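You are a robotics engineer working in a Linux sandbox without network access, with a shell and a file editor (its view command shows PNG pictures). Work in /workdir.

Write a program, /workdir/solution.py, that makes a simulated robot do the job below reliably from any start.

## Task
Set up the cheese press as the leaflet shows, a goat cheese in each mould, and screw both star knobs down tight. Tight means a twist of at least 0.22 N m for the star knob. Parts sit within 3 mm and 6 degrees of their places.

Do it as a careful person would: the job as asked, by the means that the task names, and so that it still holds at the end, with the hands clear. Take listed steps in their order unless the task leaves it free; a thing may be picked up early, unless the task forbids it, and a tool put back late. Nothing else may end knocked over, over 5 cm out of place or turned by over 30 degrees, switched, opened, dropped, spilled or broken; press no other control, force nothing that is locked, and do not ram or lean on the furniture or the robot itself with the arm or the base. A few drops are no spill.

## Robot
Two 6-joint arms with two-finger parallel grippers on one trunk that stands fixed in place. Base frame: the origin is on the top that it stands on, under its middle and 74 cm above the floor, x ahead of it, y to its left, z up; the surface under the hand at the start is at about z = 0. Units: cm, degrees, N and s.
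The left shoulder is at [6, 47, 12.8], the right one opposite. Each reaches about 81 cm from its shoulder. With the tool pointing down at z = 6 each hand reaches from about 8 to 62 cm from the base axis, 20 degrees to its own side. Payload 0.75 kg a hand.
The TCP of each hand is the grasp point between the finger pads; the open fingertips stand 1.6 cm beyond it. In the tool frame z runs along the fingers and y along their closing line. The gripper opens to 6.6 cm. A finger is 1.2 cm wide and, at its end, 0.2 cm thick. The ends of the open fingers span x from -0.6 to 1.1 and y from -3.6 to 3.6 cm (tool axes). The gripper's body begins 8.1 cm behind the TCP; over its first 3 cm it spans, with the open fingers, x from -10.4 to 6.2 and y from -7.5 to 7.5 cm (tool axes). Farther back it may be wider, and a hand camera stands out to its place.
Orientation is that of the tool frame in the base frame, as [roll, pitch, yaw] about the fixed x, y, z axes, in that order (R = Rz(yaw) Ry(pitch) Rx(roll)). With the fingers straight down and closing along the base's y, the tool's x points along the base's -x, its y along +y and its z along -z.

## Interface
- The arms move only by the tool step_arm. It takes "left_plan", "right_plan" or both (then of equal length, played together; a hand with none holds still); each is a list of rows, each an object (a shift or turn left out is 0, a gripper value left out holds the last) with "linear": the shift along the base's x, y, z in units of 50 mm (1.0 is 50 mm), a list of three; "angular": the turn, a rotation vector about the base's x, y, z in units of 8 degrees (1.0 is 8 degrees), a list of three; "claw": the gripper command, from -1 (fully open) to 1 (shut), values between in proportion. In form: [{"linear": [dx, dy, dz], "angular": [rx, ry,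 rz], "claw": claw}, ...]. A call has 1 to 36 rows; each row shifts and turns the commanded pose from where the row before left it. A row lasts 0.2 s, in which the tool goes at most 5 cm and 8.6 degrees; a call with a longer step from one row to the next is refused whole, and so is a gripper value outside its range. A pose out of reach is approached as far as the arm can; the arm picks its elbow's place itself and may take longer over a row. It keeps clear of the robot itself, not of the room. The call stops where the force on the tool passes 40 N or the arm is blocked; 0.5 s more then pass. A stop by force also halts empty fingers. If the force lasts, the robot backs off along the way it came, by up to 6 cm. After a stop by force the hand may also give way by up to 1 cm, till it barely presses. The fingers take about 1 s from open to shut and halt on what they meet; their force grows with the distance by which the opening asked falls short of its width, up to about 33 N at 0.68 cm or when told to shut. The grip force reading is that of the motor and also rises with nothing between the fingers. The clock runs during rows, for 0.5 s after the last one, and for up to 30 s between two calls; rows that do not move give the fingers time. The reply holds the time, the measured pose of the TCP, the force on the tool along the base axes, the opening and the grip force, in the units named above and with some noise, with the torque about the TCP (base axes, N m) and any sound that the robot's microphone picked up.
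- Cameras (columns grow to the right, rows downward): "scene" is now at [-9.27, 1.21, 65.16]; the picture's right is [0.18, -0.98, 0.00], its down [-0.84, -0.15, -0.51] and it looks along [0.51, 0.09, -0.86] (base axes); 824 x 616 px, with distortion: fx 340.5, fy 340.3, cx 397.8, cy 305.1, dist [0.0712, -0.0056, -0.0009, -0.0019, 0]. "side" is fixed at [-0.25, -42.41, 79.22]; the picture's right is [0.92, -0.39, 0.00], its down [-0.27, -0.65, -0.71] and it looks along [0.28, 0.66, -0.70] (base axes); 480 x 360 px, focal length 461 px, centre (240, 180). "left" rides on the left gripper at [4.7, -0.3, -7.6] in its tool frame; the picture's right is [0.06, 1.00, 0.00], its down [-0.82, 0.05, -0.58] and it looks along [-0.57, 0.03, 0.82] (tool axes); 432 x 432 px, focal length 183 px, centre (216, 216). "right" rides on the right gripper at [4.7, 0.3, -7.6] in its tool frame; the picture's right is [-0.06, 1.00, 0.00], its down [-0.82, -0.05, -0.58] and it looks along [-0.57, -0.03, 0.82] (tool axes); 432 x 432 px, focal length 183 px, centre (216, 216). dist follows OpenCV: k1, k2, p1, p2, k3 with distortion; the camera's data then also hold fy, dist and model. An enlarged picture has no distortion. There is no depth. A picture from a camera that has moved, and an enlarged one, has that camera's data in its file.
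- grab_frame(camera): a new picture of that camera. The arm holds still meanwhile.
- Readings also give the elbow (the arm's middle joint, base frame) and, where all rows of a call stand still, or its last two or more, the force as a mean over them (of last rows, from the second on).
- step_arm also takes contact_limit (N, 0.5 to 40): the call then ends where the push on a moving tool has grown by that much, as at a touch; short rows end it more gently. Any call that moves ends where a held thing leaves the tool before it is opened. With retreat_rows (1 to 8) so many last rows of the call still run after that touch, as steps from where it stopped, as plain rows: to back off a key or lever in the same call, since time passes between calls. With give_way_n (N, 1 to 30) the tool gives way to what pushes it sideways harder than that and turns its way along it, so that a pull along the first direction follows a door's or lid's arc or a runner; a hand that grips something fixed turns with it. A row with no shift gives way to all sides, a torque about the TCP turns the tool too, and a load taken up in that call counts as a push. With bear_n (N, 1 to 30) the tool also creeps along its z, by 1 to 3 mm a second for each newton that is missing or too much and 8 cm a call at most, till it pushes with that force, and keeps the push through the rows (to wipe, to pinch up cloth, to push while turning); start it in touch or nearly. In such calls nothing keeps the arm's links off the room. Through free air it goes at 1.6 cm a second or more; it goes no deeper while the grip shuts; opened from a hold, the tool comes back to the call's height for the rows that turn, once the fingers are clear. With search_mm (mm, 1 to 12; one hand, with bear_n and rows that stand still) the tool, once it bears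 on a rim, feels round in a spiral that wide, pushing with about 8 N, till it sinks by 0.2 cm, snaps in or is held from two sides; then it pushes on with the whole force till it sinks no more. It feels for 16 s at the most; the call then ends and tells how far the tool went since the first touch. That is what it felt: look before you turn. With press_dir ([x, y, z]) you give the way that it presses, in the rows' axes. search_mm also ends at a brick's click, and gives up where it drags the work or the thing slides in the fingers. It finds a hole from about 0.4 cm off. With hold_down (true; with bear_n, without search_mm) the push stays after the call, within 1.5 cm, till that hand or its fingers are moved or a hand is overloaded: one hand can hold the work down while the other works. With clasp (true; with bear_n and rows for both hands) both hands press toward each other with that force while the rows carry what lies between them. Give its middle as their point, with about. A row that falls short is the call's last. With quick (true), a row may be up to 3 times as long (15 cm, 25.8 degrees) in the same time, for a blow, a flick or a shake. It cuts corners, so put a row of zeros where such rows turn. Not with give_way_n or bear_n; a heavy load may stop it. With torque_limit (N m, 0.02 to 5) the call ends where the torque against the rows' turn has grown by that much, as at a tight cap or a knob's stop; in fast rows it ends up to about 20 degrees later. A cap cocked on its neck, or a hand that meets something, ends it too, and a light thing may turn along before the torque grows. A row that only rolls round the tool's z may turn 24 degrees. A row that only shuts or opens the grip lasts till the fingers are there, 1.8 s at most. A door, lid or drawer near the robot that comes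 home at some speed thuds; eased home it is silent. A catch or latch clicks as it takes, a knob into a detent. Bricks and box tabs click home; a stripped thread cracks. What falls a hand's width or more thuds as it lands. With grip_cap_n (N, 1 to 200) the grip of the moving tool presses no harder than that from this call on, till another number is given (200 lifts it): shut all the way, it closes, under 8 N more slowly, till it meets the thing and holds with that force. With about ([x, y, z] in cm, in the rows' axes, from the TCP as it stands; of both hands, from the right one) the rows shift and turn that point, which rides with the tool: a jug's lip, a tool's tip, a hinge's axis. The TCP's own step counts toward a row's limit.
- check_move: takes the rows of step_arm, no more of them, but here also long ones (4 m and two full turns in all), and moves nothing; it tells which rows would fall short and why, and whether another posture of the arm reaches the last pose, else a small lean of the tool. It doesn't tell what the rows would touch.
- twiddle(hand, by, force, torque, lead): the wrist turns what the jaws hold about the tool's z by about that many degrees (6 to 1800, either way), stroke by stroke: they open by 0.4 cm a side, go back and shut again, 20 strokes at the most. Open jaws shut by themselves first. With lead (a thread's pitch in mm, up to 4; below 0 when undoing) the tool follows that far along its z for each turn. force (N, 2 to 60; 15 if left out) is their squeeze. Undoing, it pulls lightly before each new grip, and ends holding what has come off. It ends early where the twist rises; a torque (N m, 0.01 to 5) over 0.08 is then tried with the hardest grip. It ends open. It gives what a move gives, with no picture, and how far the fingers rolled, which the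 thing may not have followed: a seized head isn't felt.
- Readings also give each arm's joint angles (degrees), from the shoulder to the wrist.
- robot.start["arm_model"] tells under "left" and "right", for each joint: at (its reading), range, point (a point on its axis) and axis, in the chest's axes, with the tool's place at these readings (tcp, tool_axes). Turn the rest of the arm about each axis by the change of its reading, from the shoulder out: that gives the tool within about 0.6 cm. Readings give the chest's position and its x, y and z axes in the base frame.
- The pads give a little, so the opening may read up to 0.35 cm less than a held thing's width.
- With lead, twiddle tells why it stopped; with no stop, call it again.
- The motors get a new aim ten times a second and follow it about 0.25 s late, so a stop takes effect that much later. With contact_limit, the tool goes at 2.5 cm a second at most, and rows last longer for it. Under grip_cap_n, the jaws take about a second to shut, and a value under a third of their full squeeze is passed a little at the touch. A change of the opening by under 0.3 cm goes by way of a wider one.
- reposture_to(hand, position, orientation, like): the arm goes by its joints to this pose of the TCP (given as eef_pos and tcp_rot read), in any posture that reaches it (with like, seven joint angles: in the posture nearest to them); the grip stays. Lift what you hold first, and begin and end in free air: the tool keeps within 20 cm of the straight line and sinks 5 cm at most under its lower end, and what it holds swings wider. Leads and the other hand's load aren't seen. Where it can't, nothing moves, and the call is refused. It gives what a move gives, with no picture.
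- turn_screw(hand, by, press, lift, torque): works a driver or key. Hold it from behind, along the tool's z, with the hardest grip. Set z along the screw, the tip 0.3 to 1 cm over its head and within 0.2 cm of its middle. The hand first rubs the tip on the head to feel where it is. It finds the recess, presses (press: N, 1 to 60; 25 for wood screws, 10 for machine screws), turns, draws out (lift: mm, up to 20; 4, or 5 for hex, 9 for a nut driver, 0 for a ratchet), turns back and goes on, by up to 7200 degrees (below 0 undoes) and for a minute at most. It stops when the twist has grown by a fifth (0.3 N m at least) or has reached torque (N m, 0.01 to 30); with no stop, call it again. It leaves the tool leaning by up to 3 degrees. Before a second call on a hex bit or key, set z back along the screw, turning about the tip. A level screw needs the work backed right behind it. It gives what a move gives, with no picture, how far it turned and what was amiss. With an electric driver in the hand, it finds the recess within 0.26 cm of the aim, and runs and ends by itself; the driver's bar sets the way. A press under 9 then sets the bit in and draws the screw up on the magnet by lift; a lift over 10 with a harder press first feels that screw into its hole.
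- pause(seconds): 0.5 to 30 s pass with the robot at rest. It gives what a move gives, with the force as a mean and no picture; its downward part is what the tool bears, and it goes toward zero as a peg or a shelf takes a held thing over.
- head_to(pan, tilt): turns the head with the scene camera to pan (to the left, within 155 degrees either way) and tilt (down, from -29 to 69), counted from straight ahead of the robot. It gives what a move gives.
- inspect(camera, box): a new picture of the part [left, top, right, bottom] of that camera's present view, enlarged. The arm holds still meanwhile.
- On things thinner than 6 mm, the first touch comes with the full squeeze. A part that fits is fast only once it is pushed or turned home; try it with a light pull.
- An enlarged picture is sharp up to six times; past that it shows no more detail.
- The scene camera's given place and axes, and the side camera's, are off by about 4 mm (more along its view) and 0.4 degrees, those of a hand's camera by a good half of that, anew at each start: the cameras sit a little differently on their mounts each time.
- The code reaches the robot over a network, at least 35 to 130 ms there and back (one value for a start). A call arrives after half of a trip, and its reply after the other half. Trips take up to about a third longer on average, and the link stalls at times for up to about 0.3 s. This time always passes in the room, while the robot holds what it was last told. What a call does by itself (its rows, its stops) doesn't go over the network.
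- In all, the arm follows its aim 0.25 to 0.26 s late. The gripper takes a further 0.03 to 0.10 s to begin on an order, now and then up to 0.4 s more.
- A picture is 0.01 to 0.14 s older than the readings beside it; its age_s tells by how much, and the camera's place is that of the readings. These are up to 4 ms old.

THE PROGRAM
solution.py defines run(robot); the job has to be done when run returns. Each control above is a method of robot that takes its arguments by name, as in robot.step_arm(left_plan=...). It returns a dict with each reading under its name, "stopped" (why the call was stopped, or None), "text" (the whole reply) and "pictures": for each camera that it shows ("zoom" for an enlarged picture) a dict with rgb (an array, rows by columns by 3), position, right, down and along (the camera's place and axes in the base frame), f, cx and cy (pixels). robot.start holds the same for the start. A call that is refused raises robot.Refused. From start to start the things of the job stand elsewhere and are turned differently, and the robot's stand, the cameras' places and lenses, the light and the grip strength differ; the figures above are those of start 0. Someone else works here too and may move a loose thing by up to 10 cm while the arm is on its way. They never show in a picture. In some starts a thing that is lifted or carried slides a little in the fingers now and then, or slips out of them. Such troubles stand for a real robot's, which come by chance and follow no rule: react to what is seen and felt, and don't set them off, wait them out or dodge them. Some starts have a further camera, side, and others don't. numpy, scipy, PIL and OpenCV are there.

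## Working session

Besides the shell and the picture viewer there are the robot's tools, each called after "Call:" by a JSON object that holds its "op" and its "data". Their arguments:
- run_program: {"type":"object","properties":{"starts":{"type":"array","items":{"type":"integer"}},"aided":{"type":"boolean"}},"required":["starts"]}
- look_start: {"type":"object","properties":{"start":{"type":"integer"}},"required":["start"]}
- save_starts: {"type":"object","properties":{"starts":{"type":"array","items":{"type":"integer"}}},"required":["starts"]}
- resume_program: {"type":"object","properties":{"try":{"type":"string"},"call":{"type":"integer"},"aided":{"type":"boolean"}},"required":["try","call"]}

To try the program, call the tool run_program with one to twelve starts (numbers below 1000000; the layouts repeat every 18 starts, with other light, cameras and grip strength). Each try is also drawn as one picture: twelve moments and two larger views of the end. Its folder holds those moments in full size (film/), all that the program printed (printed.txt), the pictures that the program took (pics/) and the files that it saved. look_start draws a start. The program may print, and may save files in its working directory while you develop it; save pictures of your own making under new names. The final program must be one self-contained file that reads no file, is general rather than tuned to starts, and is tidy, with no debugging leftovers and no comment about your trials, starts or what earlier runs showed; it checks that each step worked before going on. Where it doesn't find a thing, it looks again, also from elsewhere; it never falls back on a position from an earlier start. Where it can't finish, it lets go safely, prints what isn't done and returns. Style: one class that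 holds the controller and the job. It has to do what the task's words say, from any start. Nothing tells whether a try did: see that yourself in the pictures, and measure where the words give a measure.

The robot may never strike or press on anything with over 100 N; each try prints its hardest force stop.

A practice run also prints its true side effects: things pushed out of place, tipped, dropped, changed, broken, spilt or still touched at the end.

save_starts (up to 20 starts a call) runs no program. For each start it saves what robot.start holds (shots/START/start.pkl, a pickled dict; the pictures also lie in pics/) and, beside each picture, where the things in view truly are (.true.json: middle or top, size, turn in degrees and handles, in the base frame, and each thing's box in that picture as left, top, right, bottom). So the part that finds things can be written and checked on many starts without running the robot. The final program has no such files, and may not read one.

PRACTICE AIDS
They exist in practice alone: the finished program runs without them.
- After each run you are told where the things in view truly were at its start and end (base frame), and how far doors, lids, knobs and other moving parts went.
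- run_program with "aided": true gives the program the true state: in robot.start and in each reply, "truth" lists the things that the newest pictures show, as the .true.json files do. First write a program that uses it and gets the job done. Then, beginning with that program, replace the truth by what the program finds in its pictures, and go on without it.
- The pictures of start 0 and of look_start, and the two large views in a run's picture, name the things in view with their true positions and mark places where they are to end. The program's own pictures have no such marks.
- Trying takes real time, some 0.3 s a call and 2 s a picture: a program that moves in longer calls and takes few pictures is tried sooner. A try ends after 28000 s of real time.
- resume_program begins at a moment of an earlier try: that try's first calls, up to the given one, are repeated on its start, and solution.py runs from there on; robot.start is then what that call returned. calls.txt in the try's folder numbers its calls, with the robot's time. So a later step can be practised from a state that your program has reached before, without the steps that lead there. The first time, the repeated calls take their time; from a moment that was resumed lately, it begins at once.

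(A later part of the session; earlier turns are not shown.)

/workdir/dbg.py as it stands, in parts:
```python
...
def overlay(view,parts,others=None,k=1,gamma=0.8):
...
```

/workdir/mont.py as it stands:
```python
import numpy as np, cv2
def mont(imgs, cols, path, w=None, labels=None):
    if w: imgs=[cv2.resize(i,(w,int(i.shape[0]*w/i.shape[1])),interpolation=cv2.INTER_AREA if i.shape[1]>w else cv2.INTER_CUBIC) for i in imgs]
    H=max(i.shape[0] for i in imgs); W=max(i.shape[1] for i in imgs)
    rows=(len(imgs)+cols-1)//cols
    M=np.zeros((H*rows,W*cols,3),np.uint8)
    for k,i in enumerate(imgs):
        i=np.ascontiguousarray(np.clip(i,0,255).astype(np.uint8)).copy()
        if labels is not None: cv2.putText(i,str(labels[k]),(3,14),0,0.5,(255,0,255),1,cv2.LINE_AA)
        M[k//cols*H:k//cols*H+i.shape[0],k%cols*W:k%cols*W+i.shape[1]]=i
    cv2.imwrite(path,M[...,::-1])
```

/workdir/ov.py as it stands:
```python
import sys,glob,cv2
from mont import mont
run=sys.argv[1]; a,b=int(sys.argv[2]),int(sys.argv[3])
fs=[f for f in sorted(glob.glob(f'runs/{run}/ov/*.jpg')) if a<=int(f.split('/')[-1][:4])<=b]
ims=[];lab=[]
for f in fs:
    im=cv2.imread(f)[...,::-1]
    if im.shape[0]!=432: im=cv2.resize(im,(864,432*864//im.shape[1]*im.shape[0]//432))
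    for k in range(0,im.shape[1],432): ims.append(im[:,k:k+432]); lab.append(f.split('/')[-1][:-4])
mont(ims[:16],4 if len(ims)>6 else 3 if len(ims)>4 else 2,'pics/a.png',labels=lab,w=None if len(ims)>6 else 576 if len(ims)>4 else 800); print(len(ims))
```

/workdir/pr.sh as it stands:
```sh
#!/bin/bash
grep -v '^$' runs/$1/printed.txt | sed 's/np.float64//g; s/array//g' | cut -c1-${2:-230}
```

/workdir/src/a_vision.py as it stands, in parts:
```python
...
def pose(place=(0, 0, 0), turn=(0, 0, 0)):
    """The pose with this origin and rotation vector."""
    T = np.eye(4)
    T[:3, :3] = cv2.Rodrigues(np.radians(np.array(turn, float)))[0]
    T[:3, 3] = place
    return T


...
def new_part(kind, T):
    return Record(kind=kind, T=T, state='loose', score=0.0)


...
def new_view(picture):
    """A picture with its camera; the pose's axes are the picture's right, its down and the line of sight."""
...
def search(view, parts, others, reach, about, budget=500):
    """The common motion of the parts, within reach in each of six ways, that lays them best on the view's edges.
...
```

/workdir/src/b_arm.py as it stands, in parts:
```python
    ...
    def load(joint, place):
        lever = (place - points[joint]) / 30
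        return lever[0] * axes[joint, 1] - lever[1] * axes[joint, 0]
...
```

```bash
cd /workdir && ./pr.sh 014_start3 170 | awk '$1>=18 && $1<=280' | grep -v steer
```

```text
  19   28    look left [-0.04 -0.    0.05 -0.06 -0.06  0.03] [0.92] bas:0.91 pla:1.00
  22   32    look left [-0.06  0.04 -0.23  0.05 -0.03  0.08] [0.93] *pla:0.97 col:1.00 col:0.92 [ 0.13 -0.03  0.05]
  26   34    look left [-0.04  0.02  0.08  0.14  0.25 -0.19] [0.95] *pla:0.97 col:0.94 col:0.97 [-0.04  0.03 -0.19]
  30   38       lower 0.84 [-0.03  0.06  0.1  -0.09 -0.3   0.07] [0.0, -1.2, 3.7]
  31   39       lower 0.42 [-0.09  0.07 -0.02 -0.01  0.   -0.08] [-3.1, 4.6, 2.7]
  32   40       lower 0.00 [ 0.07 -0.14  0.39 -0.58 -0.52 -0.08] [-0.8, 0.1, 3.5]
  33   41       lower 0.00 [ 0.08 -0.11  0.32 -0.71 -0.04  0.12] [-4.7, 7.1, 4.8]
  33   41 MISHAP the fingers did not get down beside the plate
  40   50 survey {} bas(17.8,4.7):0.81 pla(34.0,0.5):0.99 bar(47.1,2.1):1.00 boa(28.8,36.2):0.90 mou(18.6,26.3):0.96 mou(26.6,27.2):0.85 mou(36.7,26.3):0.82 che(28.9,36.2
  41   53 ======== checkpoint plate
  41   53 fetch plate [33.98  0.49] right cost 0.7 yaw 93 [ 0.17  0.   -0.98] 
  44   58 mount right [-0.06  0.    0.01  0.    0.    0.  ] 0.96
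  45   58    look right [ 0.67 -0.05 -0.3  -1.83 -2.02 -0.38] [0.89] bas:0.83 pla:0.92 bar:1.00 mou:0.94 spr:0.94 spr:1.00 kno:0.95 col:0.86 col:0.92 col:1.00 col:1.00 kn
  48   62    look right [ 0.14 -0.09  0.23 -0.35  0.03  0.07] [0.67] bas:0.92 pla:1.00 boa:0.95 mou:0.75 mou:0.78 mou:0.81 che:0.96 che:0.82 che:0.85 fol:0.74 fol:0.79 fo
  54   66    look right [ 0.03 -0.03  0.02  0.05  0.06  0.06] [0.69] bas:0.89 pla:1.00 boa:0.96 mou:0.75 mou:0.82 mou:0.81 che:0.96 che:0.77 che:0.88 fol:0.54 fol:0.76 fo
  57   70    look right [-0.02  0.32  0.03 -0.03 -0.27 -0.22] [0.73] bas:0.47 *pla:0.98 boa:0.86 mou:0.75 mou:0.71 mou:0.61 che:0.96 che:0.93 che:0.92 fol:0.42 fol:0.72 f
  60   72    look right [ 0.02  0.05 -0.03 -0.05  0.11 -0.03] [0.72] bas:0.40 *pla:0.96 boa:0.89 mou:0.74 mou:0.61 mou:0.65 che:0.99 che:0.91 che:0.81 fol:0.39 fol:0.37 f
  66   78       lower 0.60 [-0.1  -0.15 -0.15  0.   -0.11  0.05] [1.5, 2.6, 4.4]
  67   79       lower 0.00 [-0.07 -0.15 -0.35 -0.29 -0.02 -0.  ] [-2.2, -3.6, 1.2]
  70   82   gripped plate 6.14 22.8 [0.08 0.   0.07]
  73   84     in hand [-0.   -0.02  0.04  0.06 -0.08  0.26] 0.95 0.95 309
  73   84    look right [ 0.02 -0.04  0.01 -0.1   0.03  0.13] [0.69] bas:0.37 boa:0.84 mou:0.74 mou:0.62 mou:0.61 che:0.98 che:0.90 che:0.78 fol:0.68 fol:0.56 fol:0.06 sp
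  75   87     in hand [-0.01 -0.    0.01  0.03  0.03  0.06] 0.98 0.98 179
  75   87    look right [ 0.   -0.06  0.1  -0.08 -0.05  0.02] [0.71] bas:0.91 mou:0.65 mou:0.86 mou:0.83 che:0.83 che:0.76 che:0.83 fol:0.64 fol:0.84 fol:0.75 kno:0.58
  80   91     in hand [ 0.01 -0.   -0.02 -0.03  0.08  0.01] 0.98 0.98 178
  80   91    look right [-0.02  0.14 -0.14  0.04 -0.06 -0.05] [0.69] bas:0.92 boa:0.99 mou:0.58 mou:0.74 mou:0.85 che:0.97 che:0.87 che:0.93 fol:0.53 fol:0.73 fol:0.22 kn
  82   91    head [0.01 0.09 0.02 0.03 0.   0.04] 0.79 0.72
  91   99       lower 0.43 [0.01 0.03 0.07 0.09 0.14 0.03] [0.1, -3.6, -0.3]
  92  100       lower 0.22 [0.01 0.04 0.18 0.06 0.05 0.01] [0.4, -0.7, 2.7]
  93  101       lower 0.22 [0.   0.07 0.04 0.18 0.12 0.05] [0.5, 2.1, 2.4]
  94  102       lower 0.00 [ 0.04 -0.01 -0.    0.03 -0.03  0.13] [1.1, 1.9, 2.9]
  94  102   entered plate 0 left -0.00
  99  105    look right [ 0.01 -0.15  0.02 -0.    0.08 -0.08] [0.73] bas:0.92 *pla:0.99 boa:1.00 mou:0.59 mou:0.68 mou:0.82 che:0.92 che:0.75 che:0.93 fol:0.57 fol:0.80 f
 100  106 ======== checkpoint mould
 100  106 fetch mould [36.68 26.28] left cost 0.0 yaw -35 [ 0.  0. -1.] 
 104  117    look left [-0.02 -0.3  -0.1  -0.02 -0.07 -0.  ] [0.88] bas:0.88 bar:1.00 boa:1.00 mou:0.82 *mou:0.90 che:0.96 spr:0.85 spr:0.85 kno:0.96 col:0.89 kno:0.78 [-
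 109  120    look left [-0.04  0.02 -0.03  0.02 -0.26  0.2 ] [0.86] bar:1.00 boa:1.00 mou:0.85 *mou:0.73 che:0.98 spr:0.72 spr:0.91 kno:1.00 kno:0.78 [-0.02 -0.01  0.  ]
 111  123       lower 1.79 [ 0.1  -0.05  0.3  -0.36 -0.4  -0.04] [0.6, -0.5, 3.6]
 112  124       lower 1.79 [-0.04  0.06 -0.04  0.1  -0.1   0.16] [-0.6, 0.7, 1.5]
 113  124       lower 1.19 [-0.14  0.02 -0.03  0.05  0.18  0.07] [1.2, -0.8, 2.8]
 114  125       lower 0.60 [-0.04  0.08 -0.06  0.06  0.18  0.08] [0.3, 0.4, 4.2]
 115  126       lower 0.00 [-0.1   0.13 -0.01  0.01  0.09  0.09] [0.3, -0.6, 3.7]
 118  130   gripped mould 5.12 13.2 [0.05 0.01 0.08]
 121  131     in hand [-0.54 -0.05  0.68  1.37 -3.75 -0.  ] 0.27 0.43 228
 121  131    look left [-0.01  0.01  0.01 -0.06  0.06 -0.16] [0.87] bar:1.00 boa:0.95 mou:0.84 che:0.97 spr:0.60 spr:0.68 kno:0.94 kno:0.75
 123  136     in hand [-0.05  0.15  0.14  0.93 -0.86  0.  ] 0.48 0.44 109
 123  136    look left [-0.11 -0.14  0.17 -0.01  0.19  0.33] [0.68] bas:0.67 pla:0.96 spr:0.99 kno:0.86 col:0.87
 126  137     in hand [ 0.27 -0.04  0.73  0.13 -3.99  0.  ] 0.21 0.35 232
 126  137    look left [-0.    0.04 -0.03 -0.16  0.06 -0.01] [0.73] bas:0.71 pla:0.93 spr:0.91 kno:0.81 col:0.87
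 132  143       lower 0.61 [-0.    0.01  0.11 -0.1  -0.03 -0.06] [0.3, 0.2, 1.4]
 133  144       lower 0.41 [ 0.01  0.03  0.23 -0.14  0.06 -0.06] [0.5, -1.1, 3.5]
 134  144       lower 0.41 [ 0.01  0.03  0.12 -0.13  0.06 -0.06] [-0.7, 0.8, 5.6]
 135  145       lower 0.20 [-0.02 -0.19  0.18 -0.6  -0.12 -0.15] [2.1, -3.3, 7.4]
 136  146       lower 0.20 [-0.03 -0.1  -0.06 -0.09 -0.04 -0.15] [-0.7, 2.6, 6.4]
 137  147       lower 0.00 [-0.03 -0.09  0.15 -0.09 -0.04 -0.15] [-0.3, -1.1, 9.7]
 137  147   entered mould 0 left 0.15
 142  151    look left [ 0.04 -0.11  0.16  0.11  0.31 -0.22] [0.58] bas:0.73 pla:0.78 *mou:0.49 spr:1.00 kno:0.75 col:0.90 [ 0.01 -0.18  0.  ]
 143  152 ======== checkpoint mould
 143  152 fetch mould [26.59 27.27] left cost 0.0 yaw -30 [ 0.  0. -1.] 
 146  158    look left [ 0.05 -0.02 -0.19  0.06 -0.29  0.09] [0.86] bas:0.89 pla:0.45 bar:1.00 boa:1.00 mou:0.93 *mou:0.99 che:0.99 che:1.00 che:0.97 spr:0.96 spr:0.90 kn
 149  159    look left [-0.01 -0.05 -0.03 -0.08 -0.17 -0.05] [0.86] bas:0.86 bar:1.00 boa:0.86 mou:0.73 *mou:0.81 che:0.99 che:1.00 spr:0.92 spr:0.96 kno:0.87 col:0.86 co
 150  161       lower 1.99 [-0.01  0.03 -0.11  0.16 -0.    0.2 ] [1.6, -0.1, 4.7]
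 151  162       lower 1.49 [-0.01  0.05 -0.09  0.17 -0.    0.21] [-0.3, -0.5, 3.8]
 152  163       lower 0.99 [-0.01  0.06 -0.08  0.18 -0.01  0.22] [1.5, 0.6, 3.5]
 153  163       lower 0.50 [-0.03  0.05 -0.04  0.19 -0.01  0.23] [1.3, -0.3, 4.2]
 154  164       lower 0.00 [-0.07  0.14 -0.07  0.2  -0.01  0.24] [-0.1, -1.3, 3.5]
 157  168   gripped mould 5.06 11.7 [-0.05 -0.09 -0.01]
 160  170     in hand [-0.31  0.04  0.6   0.32 -0.96  0.  ] 0.25 0.37 226
 160  170    look left [ 0.03 -0.01  0.    0.18 -0.02  0.09] [0.87] bas:0.74 bar:0.98 boa:0.93 mou:0.75 che:0.96 che:1.00 spr:0.95 spr:0.84 kno:0.83 col:0.97 kno:0.65
 162  176     in hand [-0.01  0.07  0.13  0.88 -0.13  0.  ] 0.35 0.31 109
 162  176    look left [ 0.02  0.07 -0.05 -0.14  0.78 -0.07] [0.59] bas:0.74 pla:0.78 mou:0.56
 167  178     in hand [-0.01  0.02  0.1   0.2   0.29 -0.  ] 0.26 0.34 189
 167  178    look left [-0.06 -0.09  0.1   0.31 -0.38  0.01] [0.6] bas:0.87 pla:0.90 mou:0.39
 171  183       lower 0.70 [ 0.09 -0.04  0.15 -0.22 -0.02  0.16] [0.8, -0.7, 2.9]
 172  184       lower 0.70 [ 0.04  0.02 -0.09 -0.09 -0.09 -0.03] [0.7, -1.2, 3.5]
 173  184       lower 0.47 [ 0.04  0.02  0.1  -0.09 -0.09 -0.03] [0.0, 2.0, 3.9]
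 174  185       lower 0.23 [ 0.03 -0.11  0.25 -0.48 -0.2  -0.12] [1.2, -3.1, 9.0]
 175  186       lower 0.23 [ 0.01 -0.13  0.21 -0.63 -0.03 -0.02] [0.1, 0.0, 9.2]
 175  186   BLOCKED mould 0 left 0.44
 179  188     in hand [ 0.96  0.03  0.34 -0.05  7.35 -0.  ] 0.27 0.38 223
 179  188    look left [ 0.02 -0.22  0.06  0.54  0.26  0.15] [0.62] bas:0.87 pla:0.65 mou:0.57
 186  195       lower 0.72 [ 0.01  0.07  0.14  0.18 -0.   -0.12] [-0.3, -1.0, 3.2]
 187  195       lower 0.48 [ 0.03  0.02  0.04  0.   -0.06  0.19] [0.9, -2.9, 4.1]
 188  196       lower 0.24 [ 0.06 -0.02  0.21 -0.09 -0.09  0.19] [0.3, 1.2, 4.9]
 189  197       lower 0.24 [ 0.02 -0.12  0.11 -0.49 -0.19 -0.2 ] [1.2, -5.3, 6.5]
 190  198       lower 0.00 [-0.   -0.13  0.31 -0.49 -0.19 -0.19] [0.7, -5.2, 9.5]
 191  199       lower 0.00 [-0.03 -0.12  0.22 -0.42 -0.07 -0.3 ] [0.6, -4.1, 10.8]
 191  199   BLOCKED mould 1 left 0.22
 198  204       lower 0.70 [-0.02 -0.1   0.08 -0.26 -0.24 -0.01] [2.7, -12.0, -1.9]
 199  205       lower 0.47 [-0.03 -0.04  0.02 -0.36 -0.27  0.  ] [-0.2, -2.4, 2.0]
 200  206       lower 0.23 [-0.01 -0.01  0.15 -0.26 -0.24  0.  ] [-2.3, 6.2, 0.2]
 201  207       lower 0.00 [-0.   -0.1   0.25 -0.74 -0.38  0.01] [0.7, -2.7, 5.1]
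 202  208       lower 0.00 [-0.   -0.09  0.22 -0.74 -0.05 -0.29] [-2.5, 5.5, 3.3]
 202  208   BLOCKED mould 2 left 0.22
 205  210       lower 0.66 [ 0.07  0.    0.06 -0.19 -0.12  0.19] [1.8, -5.7, 1.1]
 206  211       lower 0.44 [ 0.05  0.08  0.22 -0.1  -0.09 -0.11] [0.5, -1.3, 2.8]
 207  212       lower 0.44 [ 0.06  0.03 -0.09  0.1  -0.04  0.29] [-1.2, 7.0, 0.8]
 208  213       lower 0.22 [-0.   -0.08  0.03 -0.29 -0.14  0.  ] [-0.7, 2.2, 4.0]
 209  214       lower 0.00 [ 0.01 -0.11  0.24 -0.39 -0.17 -0.09] [-0.1, -2.9, 7.9]
 210  214       lower 0.00 [-0.03 -0.15  0.17 -0.54  0.   -0.39] [-0.3, 0.4, 6.8]
 210  214   entered mould 3 left 0.17
 215  218    look left [-0.14  0.11  0.04 -0.37 -0.71 -0.01] [0.64] bas:0.96 pla:0.86 *mou:0.46 mou:0.47 col:0.91 [0.01 0.08 0.  ]
 216  220 ======== checkpoint mould
 216  220 fetch mould [18.61 26.26] left cost 0.7 yaw -28 [ 0.17  0.   -0.98] 
 219  226    look left [-0.06  0.07 -0.14 -0.61  0.23 -0.05] [0.85] bas:0.83 bar:0.89 boa:1.00 *mou:1.00 che:0.96 che:0.98 spr:0.91 spr:0.92 kno:0.85 col:0.76 col:0.84 co
 224  229    look left [-0.01 -0.01  0.01 -0.08  0.04 -0.19] [0.81] bas:0.93 bar:0.86 boa:1.00 *mou:0.82 che:1.00 che:0.99 spr:0.88 spr:0.69 kno:0.72 col:0.75 col:0.84 co
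 229  234       lower 1.78 [ 0.04  0.04  0.12 -0.3  -0.26  0.43] [0.7, -0.3, 3.8]
 230  235       lower 1.19 [ 0.06 -0.07  0.16 -0.29 -0.27  0.35] [-0.3, -0.2, 5.4]
 231  236       lower 1.19 [ 0.    0.05 -0.02 -0.16  0.22 -0.18] [-1.1, -0.9, 3.4]
 232  236       lower 0.59 [ 0.    0.   -0.02  0.21  0.03  0.02] [0.3, -0.4, 3.9]
 233  237       lower 0.00 [ 0.02  0.03 -0.14  0.18 -0.08 -0.06] [0.5, -0.4, 3.2]
 234  239   gripped mould 5.12 12.4 [0.02 0.04 0.14]
 237  240     in hand [-0.06  0.09 -0.01  1.34 -0.01 -0.12] 0.35 0.35 213
 237  240    look left [-0.   -0.02  0.02 -0.02  0.01  0.01] [0.86] bas:0.94 bar:0.99 boa:1.00 che:1.00 che:0.99 spr:0.88 spr:0.77 kno:0.74 col:0.83 col:0.86 kno:0.70
 239  248     in hand [ 0.1   0.08 -0.13  0.67  0.61 -0.06] 0.4 0.48 103
 239  248    look left [ 0.05 -0.29  0.02  0.71 -0.61 -0.16] [0.58] bas:0.87 pla:0.54 mou:0.50 col:0.25
 245  252     in hand [ 0.03  0.02 -0.12  0.84 -0.12 -0.07] 0.35 0.31 164
 245  252    look left [ 0.1   0.56 -0.11  1.12 -0.33  0.59] [0.64] bas:0.75 pla:0.76 mou:0.41 col:0.76
 252  259       lower 0.72 [ 0.03  0.07  0.04 -0.1   0.02 -0.05] [0.9, -1.5, 3.3]
 253  259       lower 0.48 [0.02 0.07 0.06 0.12 0.04 0.03] [-0.2, 2.7, 2.0]
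 254  260       lower 0.24 [ 0.01  0.03  0.11 -0.22 -0.05  0.08] [-0.3, -1.6, 5.7]
 255  261       lower 0.00 [ 0.01  0.02  0.34 -0.35 -0.1  -0.11] [-0.5, 3.0, 6.9]
 256  262       lower 0.00 [-0.05 -0.06  0.29 -0.47 -0.15 -0.29] [-2.2, 6.7, 5.9]
 256  262   BLOCKED mould 0 left 0.29
 260  264     in hand [ 0.55 -0.02 -0.64  0.92  4.64 -0.08] 0.36 0.55 157
 260  264    look left [ 0.03 -0.13  0.06 -0.19 -0.09 -0.1 ] [0.71] bas:0.81 pla:0.95 mou:0.42 col:0.94
 269  272       lower 0.65 [-0.   -0.11  0.22 -0.07  0.18  0.  ] [-1.7, 9.2, 3.4]
 270  273       lower 0.65 [ 0.02 -0.33  0.21 -0.62 -0.23 -0.03] [1.3, -6.8, 7.5]
 270  273   BLOCKED mould 1 left 0.85
 272  275       lower 0.65 [ 0.07 -0.    0.21 -0.13  0.    0.06] [-0.5, -0.7, 6.4]
 273  275       lower 0.65 [ 0.07 -0.1   0.15 -0.47 -0.09  0.21] [0.8, -2.2, 11.7]
 273  275   BLOCKED mould 2 left 0.80
 279  280       lower 0.61 [-0.1  -0.02  0.03 -0.13 -0.29 -0.36] [0.0, 0.1, 7.2]
 280  281       lower 0.41 [-0.1  -0.02  0.24 -0.13 -0.29 -0.46] [-1.2, 1.5, 8.5]
```

```bash
cd /workdir && ./pr.sh 014_start3 170 | grep -E 'mount'; ./pr.sh 014_start3 120 | sed -n 4,6p; python3 ov.py 014_start3 109 126
```

```text
  10   20 mount left [-0.    0.21  0.52  0.    0.    0.  ] 0.72
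  44   58 mount right [-0.06  0.    0.01  0.    0.    0.  ] 0.96
  10   20 mount left [-0.    0.21  0.52  0.    0.    0.  ] 0.72
  11   20    look left [-0.11  0.22  0.93  0.05  0.79 -0.17] [0.87] bas:0.83 pla:0.75 bar:1.00 boa:0.97 mou:0.93 mou:0.9
  14   25    look left [ 0.05  0.7  -0.02 -0.05 -0.05 -0.06] [0.93] bas:0.93 pla:1.00
12
```

View /workdir/pics/a.png

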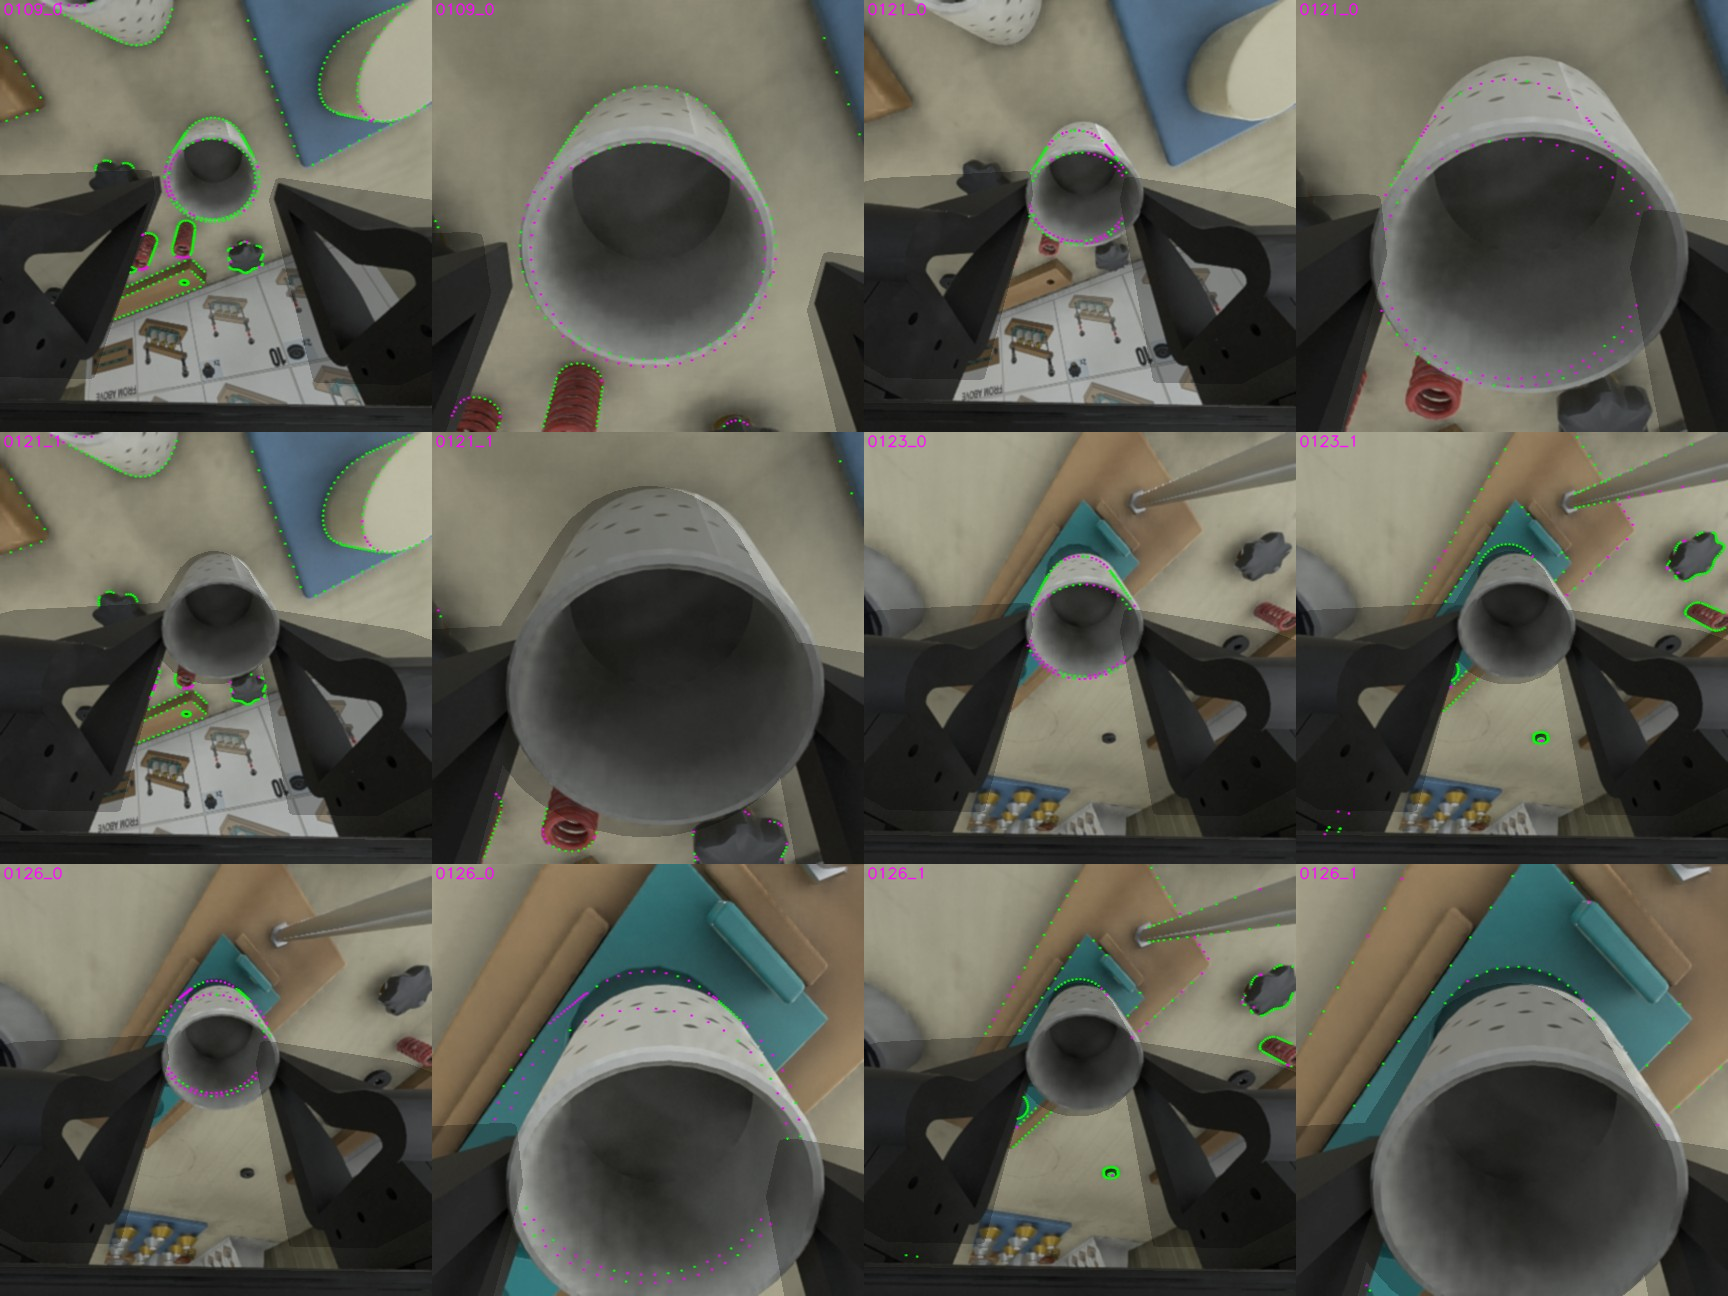

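```bash
cd /workdir && ls runs/014_start3/pics | head -12; cat ld.py dbg.py mont.py; grep -h ' mount ' runs/0{09,10,14}*/printed.txt
```

```text
000_left.json
000_left.png
000_right.json
000_right.png
000_scene.json
000_scene.png
000_side.json
000_side.png
005_scene.json
005_scene.png
006_zoom.json
006_zoom.png
import pickle,glob,cv2,numpy as np
def load(run):
    d=pickle.load(open(f'runs/{run}/log.pkl','rb')); fs=sorted(f for f in glob.glob(f'runs/{run}/pics/*.png') if '/000_' not in f)
    assert len(fs)==len(d['log'])
    for l,f in zip(d['log'],fs): l['pic']['rgb']=np.ascontiguousarray(cv2.imread(f)[...,::-1])
    return d['log'],d['start']
import sys; sys.path.insert(0,'/workdir/src')
import numpy as np, cv2
exec(open("/workdir/src/a_vision.py").read()); exec(open("/workdir/src/a2_find.py").read()); exec(open("/workdir/src/b_arm.py").read())
np.set_printoptions(precision=2,suppress=True,linewidth=170)
NAMES={'press base':'base','drain plate':'plate','cheese mould':'mould','goat cheese':'cheese','follower':'follower','press bar':'bar','spring collar':'collar','spring':'spring','star knob':'knob'}
def truth_parts(things):
    return [new_part(NAMES[t['name']],pose((t['centre'][0],t['centre'][1],t['foot_top_z'][0]),(0,0,t['yaw']))) for t in things]
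def overlay(view,parts,others=None,k=1,gamma=0.8):
    im=np.clip((view.rgb/255)**gamma*255,0,255).astype(np.uint8)
    im[view.free==0]//=2
    if k!=1: im=cv2.resize(im,None,fx=k,fy=k,interpolation=cv2.INTER_CUBIC)
    for p in parts:
        l=outline(view,p,parts if others is None else others)
        if not len(l.P): continue
        off,cl=nearest_edges(view,p.kind,l,2)
        for (u,v),o,c in zip((l.uv+.5)*k-.5,off,cl):
            cv2.circle(im,(int(u*16),int(v*16)),12,(0,255,0) if c>0 and abs(o)<.9 else (255,0,255),-1,cv2.LINE_AA,4)
    return im
import numpy as np, cv2
def mont(imgs, cols, path, w=None, labels=None):
    if w: imgs=[cv2.resize(i,(w,int(i.shape[0]*w/i.shape[1])),interpolation=cv2.INTER_AREA if i.shape[1]>w else cv2.INTER_CUBIC) for i in imgs]
    H=max(i.shape[0] for i in imgs); W=max(i.shape[1] for i in imgs)
    rows=(len(imgs)+cols-1)//cols
    M=np.zeros((H*rows,W*cols,3),np.uint8)
    for k,i in enumerate(imgs):
        i=np.ascontiguousarray(np.clip(i,0,255).astype(np.uint8)).copy()
        if labels is not None: cv2.putText(i,str(labels[k]),(3,14),0,0.5,(255,0,255),1,cv2.LINE_AA)
        M[k//cols*H:k//cols*H+i.shape[0],k%cols*W:k%cols*W+i.shape[1]]=i
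    cv2.imwrite(path,M[...,::-1])
  10   15 mount right [-0.31 -0.01  0.06  0.    0.    0.  ] 0.91
  10   20 mount left [ 0.3  -0.08 -0.3   0.    0.    0.  ] 0.95
  10   16 mount right [-0.3  -0.    0.07  0.    0.    0.  ] 0.9
  78   81 mount left [ 0.28 -0.02 -0.28  0.    0.    0.  ] 0.98
  10   19 mount left [ 0.34 -0.1  -0.3   0.    0.    0.  ] 0.94
  10   22 mount left [-0.17 -0.02  0.06  0.    0.    0.  ] 0.87
  10   16 mount right [-0.26 -0.01  0.08  0.    0.    0.  ] 0.87
  71   75 mount left [ 0.29 -0.01 -0.26  0.    0.    0.  ] 0.98
  10   21 mount left [-0.15 -0.17 -0.12  0.    0.    0.  ] 0.93
  10   20 mount left [-0.    0.21  0.52  0.    0.    0.  ] 0.72
  44   58 mount right [-0.06  0.    0.01  0.    0.    0.  ] 0.96
  10   22 mount left [-0.12 -0.05  0.27  0.    0.    0.  ] 0.89
  10   20 mount left [ 0.31 -0.01 -0.2   0.    0.    0.  ] 0.95
```

```bash
cd /workdir && ls runs/014_start3/pics | sed -n 13,24p | tr '\n' ' '; cat runs/014_start3/pics/008_zoom.json; echo; head -12 runs/014_start3/calls.txt;  python3 - <<'E'
import glob,json
for f in sorted(glob.glob('runs/014_start3/pics/*.json'))[4:12]:
    d=json.load(open(f)); print(f,{k:d[k] for k in d if k in('f','cx','cy','camera','time_s')})
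E
```

```text
007_zoom.json 007_zoom.png 013_zoom.json 013_zoom.png 014_zoom.json 014_zoom.png 016_zoom.json 016_zoom.png 017_zoom.json 017_zoom.png 022_zoom.json 022_zoom.png 
1 2.4 s step_arm
2 7.7 s step_arm
3 8.8 s head_to
4 8.9 s grab_frame
5 9.1 s inspect
6 9.2 s inspect
7 14.7 s pause
8 15.6 s step_arm
9 20.3 s step_arm
10 20.4 s inspect
11 20.6 s inspect
12 24.7 s step_arm
runs/014_start3/pics/005_scene.json {'f': 393.6, 'cx': 397.8, 'cy': 305.1}
runs/014_start3/pics/006_zoom.json {'f': 1143.8, 'cx': 711.9, 'cy': 335.2}
runs/014_start3/pics/007_zoom.json {'f': 1139.9, 'cx': 221.8, 'cy': 245.3}
runs/014_start3/pics/013_zoom.json {'f': 183.0, 'cx': 216.0, 'cy': 216.0}
runs/014_start3/pics/014_zoom.json {'f': 183.0, 'cx': 216.0, 'cy': 216.0}
runs/014_start3/pics/016_zoom.json {'f': 183.0, 'cx': 216.0, 'cy': 216.0}
runs/014_start3/pics/017_zoom.json {'f': 494.0, 'cx': 229.5, 'cy': 72.9}
runs/014_start3/pics/022_zoom.json {'f': 183.0, 'cx': 216.0, 'cy': 216.0}cat: runs/014_start3/pics/008_zoom.json: No such file or directory
```

```bash
cd /workdir && cat > rp.py <<'E'
import glob,json,cv2,numpy as np,pickle,re,os
def pics(run):
    calls=[int(l.split()[0]) for l in open(f'runs/{run}/calls.txt') if l.split()[-1] in('inspect','grab_frame')]
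    fs=sorted((f for f in glob.glob(f'runs/{run}/pics/*.png') if '/000_' not in f and not re.search(r'_(left|right|side)\.png',f)),key=lambda f:int(os.path.basename(f).split('_')[0]))
    if len(fs)!=len(calls): print(run,len(fs),len(calls))
    return dict(zip(calls[len(calls)-len(fs):],fs))
def pic(f):
    d=json.load(open(f[:-3]+'json')); d['rgb']=np.ascontiguousarray(cv2.imread(f)[...,::-1]); return d
def ov(run,n,k=0): return pickle.load(open(f'runs/{run}/ov/{n:04d}_{k}.pkl','rb'))
E
cat > t24.py <<'E'
from dbg import *
from rp import *
from mont import mont
ims=[];lab=[]
for f in sorted(glob.glob('runs/0[01][049]*/printed.txt')):
    run=f.split('/')[1]
    for l in open(f):
        if ' mount ' in l:
            n=int(l.split()[0]); name=l.split()[3]; P=pics(run); p=pic(P[n])
            o=ov(run,n+1); arm=[a for a in o['arms'] if a['name']==name][0]
            v=new_view(p); v.T=arm['mount']
            im=overlay(v,[new_part('fingers',pose(turn=(90,0,0)))],[],k=2)
            ims.append(np.hstack([im[300:660,20:320],im[300:660,540:840]])); lab.append(run+name+l.split()[-1])
mont(ims[:12],3,'pics/a.png',labels=lab)
E
python3 t24.py
```

```text
(no output)
```

View /workdir/pics/a.png

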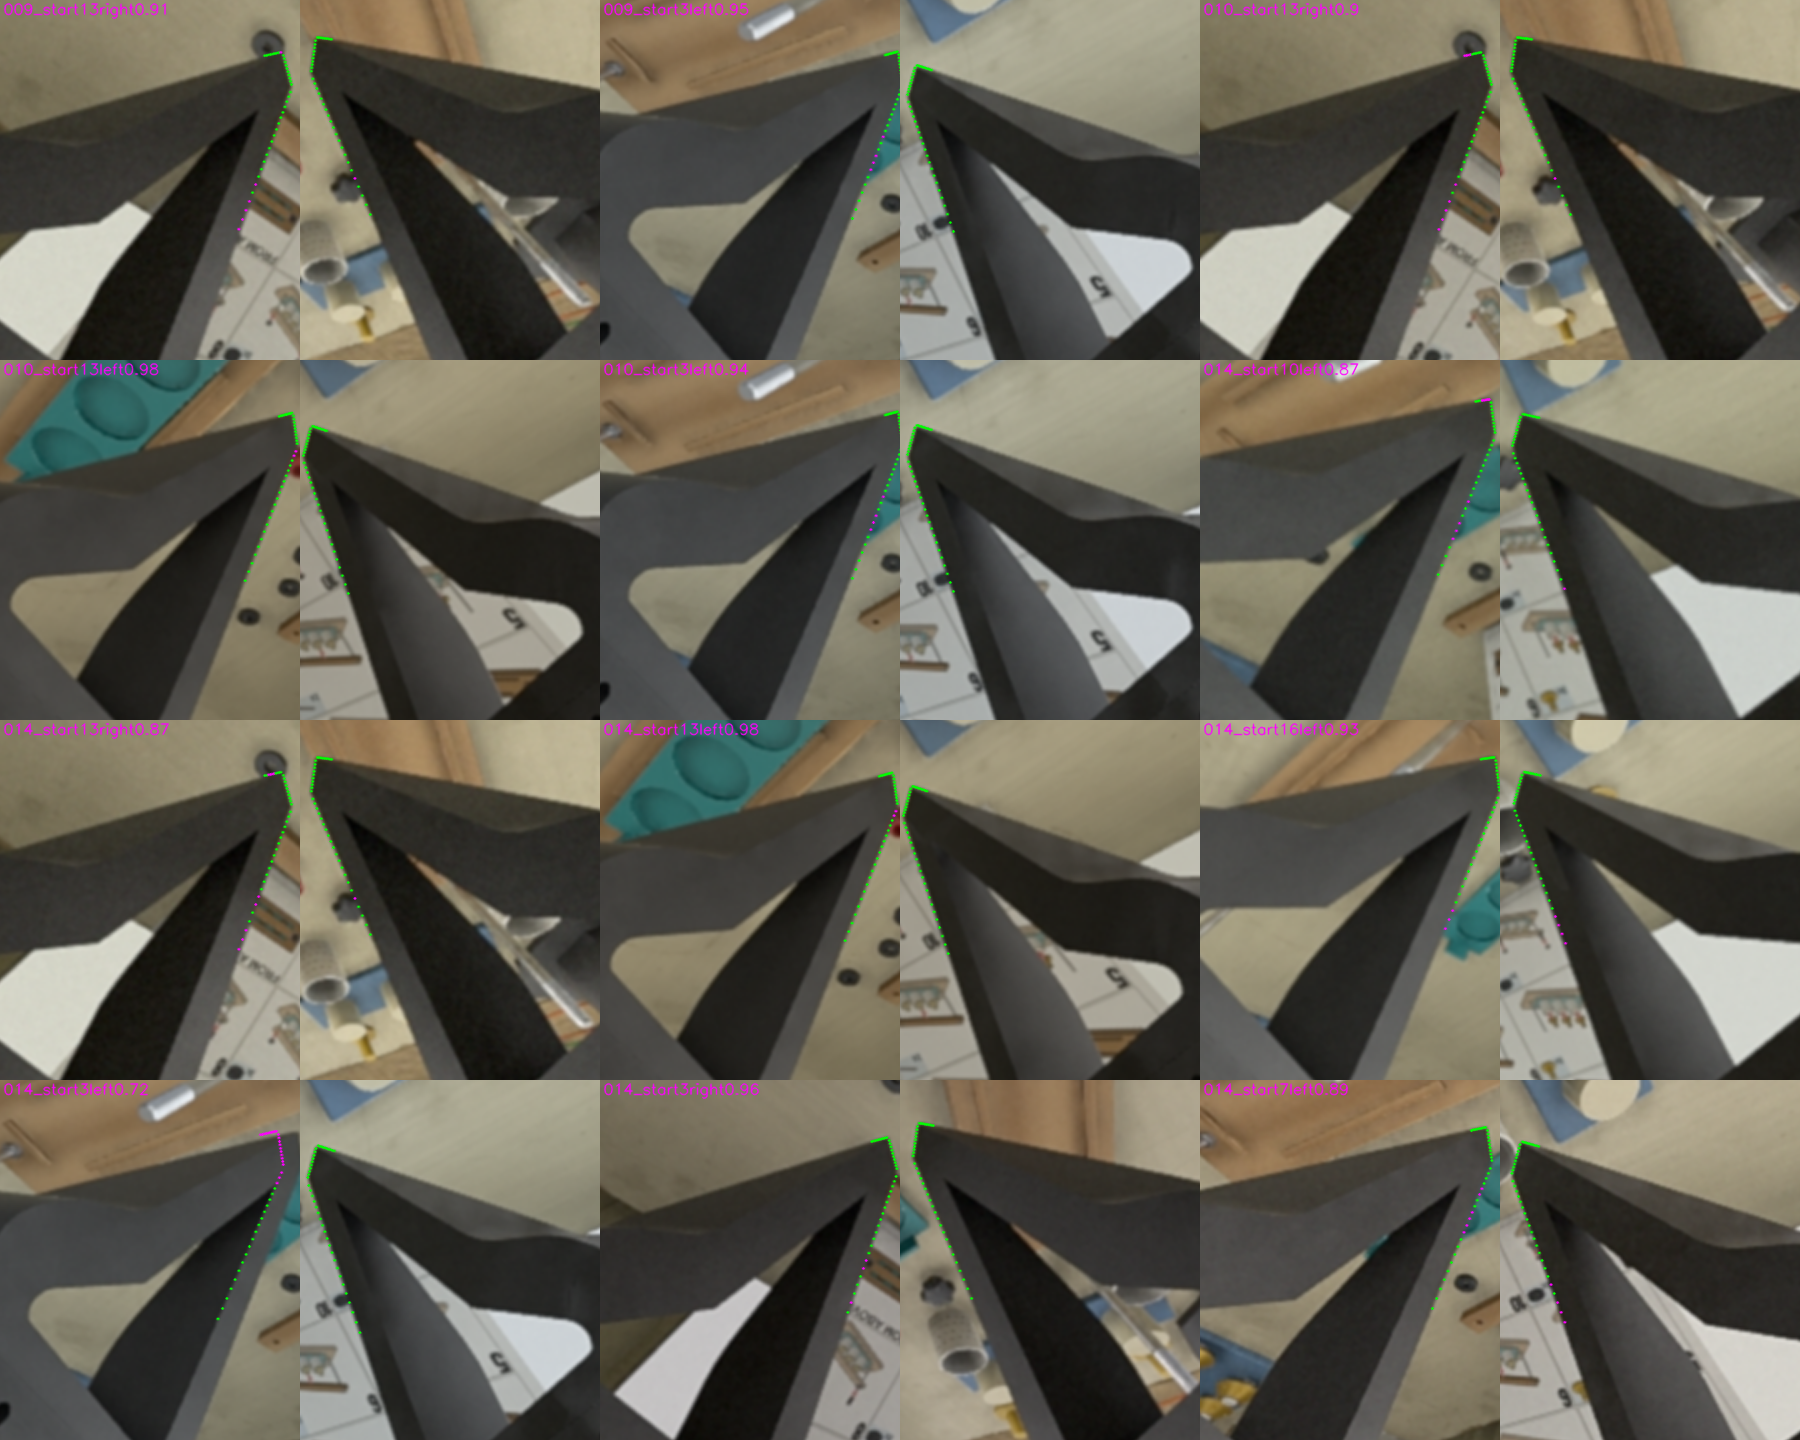

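```bash
cd /workdir && ./pr.sh 014_start7 170 | awk '$1>=325 && $1<=375' | grep -v -E 'steer|lower'; ./pr.sh 014_start13 170 | awk '$1>=196 && $1<=202 || $1>=290 && $1<=312' | grep -v -E 'steer|lower'; python3 ov.py 014_start7 328 375
```

```text
 328  320    look left [ 0.05  0.23 -0.13 -0.79 -0.05  0.17] [0.76] boa:1.00 *fol:0.69 [-0.01 -0.01  0.  ]
 333  323    look left [ 0.04 -0.05  0.06  0.01  0.16 -0.16] [0.81] boa:1.00 *fol:0.76 [-0.    0.02  0.  ]
 343  331     in hand [ 0.01 -0.    0.01  0.1   0.56 -0.01] 0.82 0.81 100
 343  331    look left [ 0.01 -0.02 -0.03  0.03 -0.04 -0.12] [1.0] boa:1.00
 345  337     in hand [ 0.   -0.01  0.08  0.09  0.8  -0.01] 0.81 0.8 48
 345  337    look left [-0.04 -0.11  0.05  0.75  0.05 -0.  ] [0.74] bas:0.84 pla:0.73 bar:1.00 mou:0.89 mou:0.78 che:0.60 che:0.74 col:1.00 col:0.79
 349  339     in hand [-0.   -0.01 -0.01  0.17 -0.04 -0.02] 0.85 0.84 100
 349  339    look left [ 0.03  0.04  0.1  -0.29  0.1   0.26] [0.86] bas:0.97 pla:0.84 bar:1.00 mou:0.93 mou:0.77 che:0.54 che:0.88 col:1.00 col:0.91
 369  355    look left [ 0.03 -0.14 -0.01  0.31  0.09 -0.04] [0.71] bas:0.98 pla:1.00 bar:1.00 mou:0.83 mou:0.82 che:0.87 *fol:0.53 col:1.00 col:0.97 [-0.08  0.03  0.  ]
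 374  366    look left [ 0.03  0.19 -0.1  -0.34  0.14 -0.39] [0.57] boa:0.94 *fol:0.49 fol:0.79 kno:0.23 [ 0.05 -0.03  0.  ]
 196  188    look left [ 0.   -0.09  0.06  0.1   0.13 -0.07] [0.81] bas:0.93 pla:0.89 mou:0.76 *mou:0.82 [0.02 0.09 0.  ]
 197  189 ======== checkpoint cheese
 197  189 fetch cheese [21.35 36.71] left cost 0.0 yaw -35 [ 0.  0. -1.] 
 201  196    look left [ 0.04  0.18 -0.18 -0.68  0.08  0.4 ] [0.71] bar:1.00 boa:0.94 che:0.67 che:0.88 *che:0.15 fol:0.94 fol:0.89 spr:0.92 kno:0.63 col:0.82 [ 0.51 -0.7
 201  196 MISHAP the cheese is not where it was
 292  283   entered cheese 0 left 0.06
 295  286   seated cheese left 0.02
 300  290    look left [-0.03  0.02  0.02 -0.2  -0.08  0.07] [0.84] bas:0.90 pla:0.90 bar:1.00 mou:0.90 mou:0.91 mou:0.81 che:0.61 *che:0.69 spr:0.79 kno:0.71 kno:0.83 co
 301  291 ======== checkpoint cheese
 301  291 MISHAP no cheese can be reached
 309  305 survey {} bas(17.4,5.7):0.74 pla(17.4,5.7):0.86 bar(46.7,4.6):1.00 boa(29.3,36.5):0.87 mou(17.5,5.8):0.97 mou(17.0,-0.8):0.98 mou(17.8,12.4):0.95 che(17.7,12.3)
 310  308 ======== checkpoint cheese
 310  308 fetch cheese [24.33 36.01] left cost 0.4 yaw -33 [ 0.  0. -1.] 
16
```

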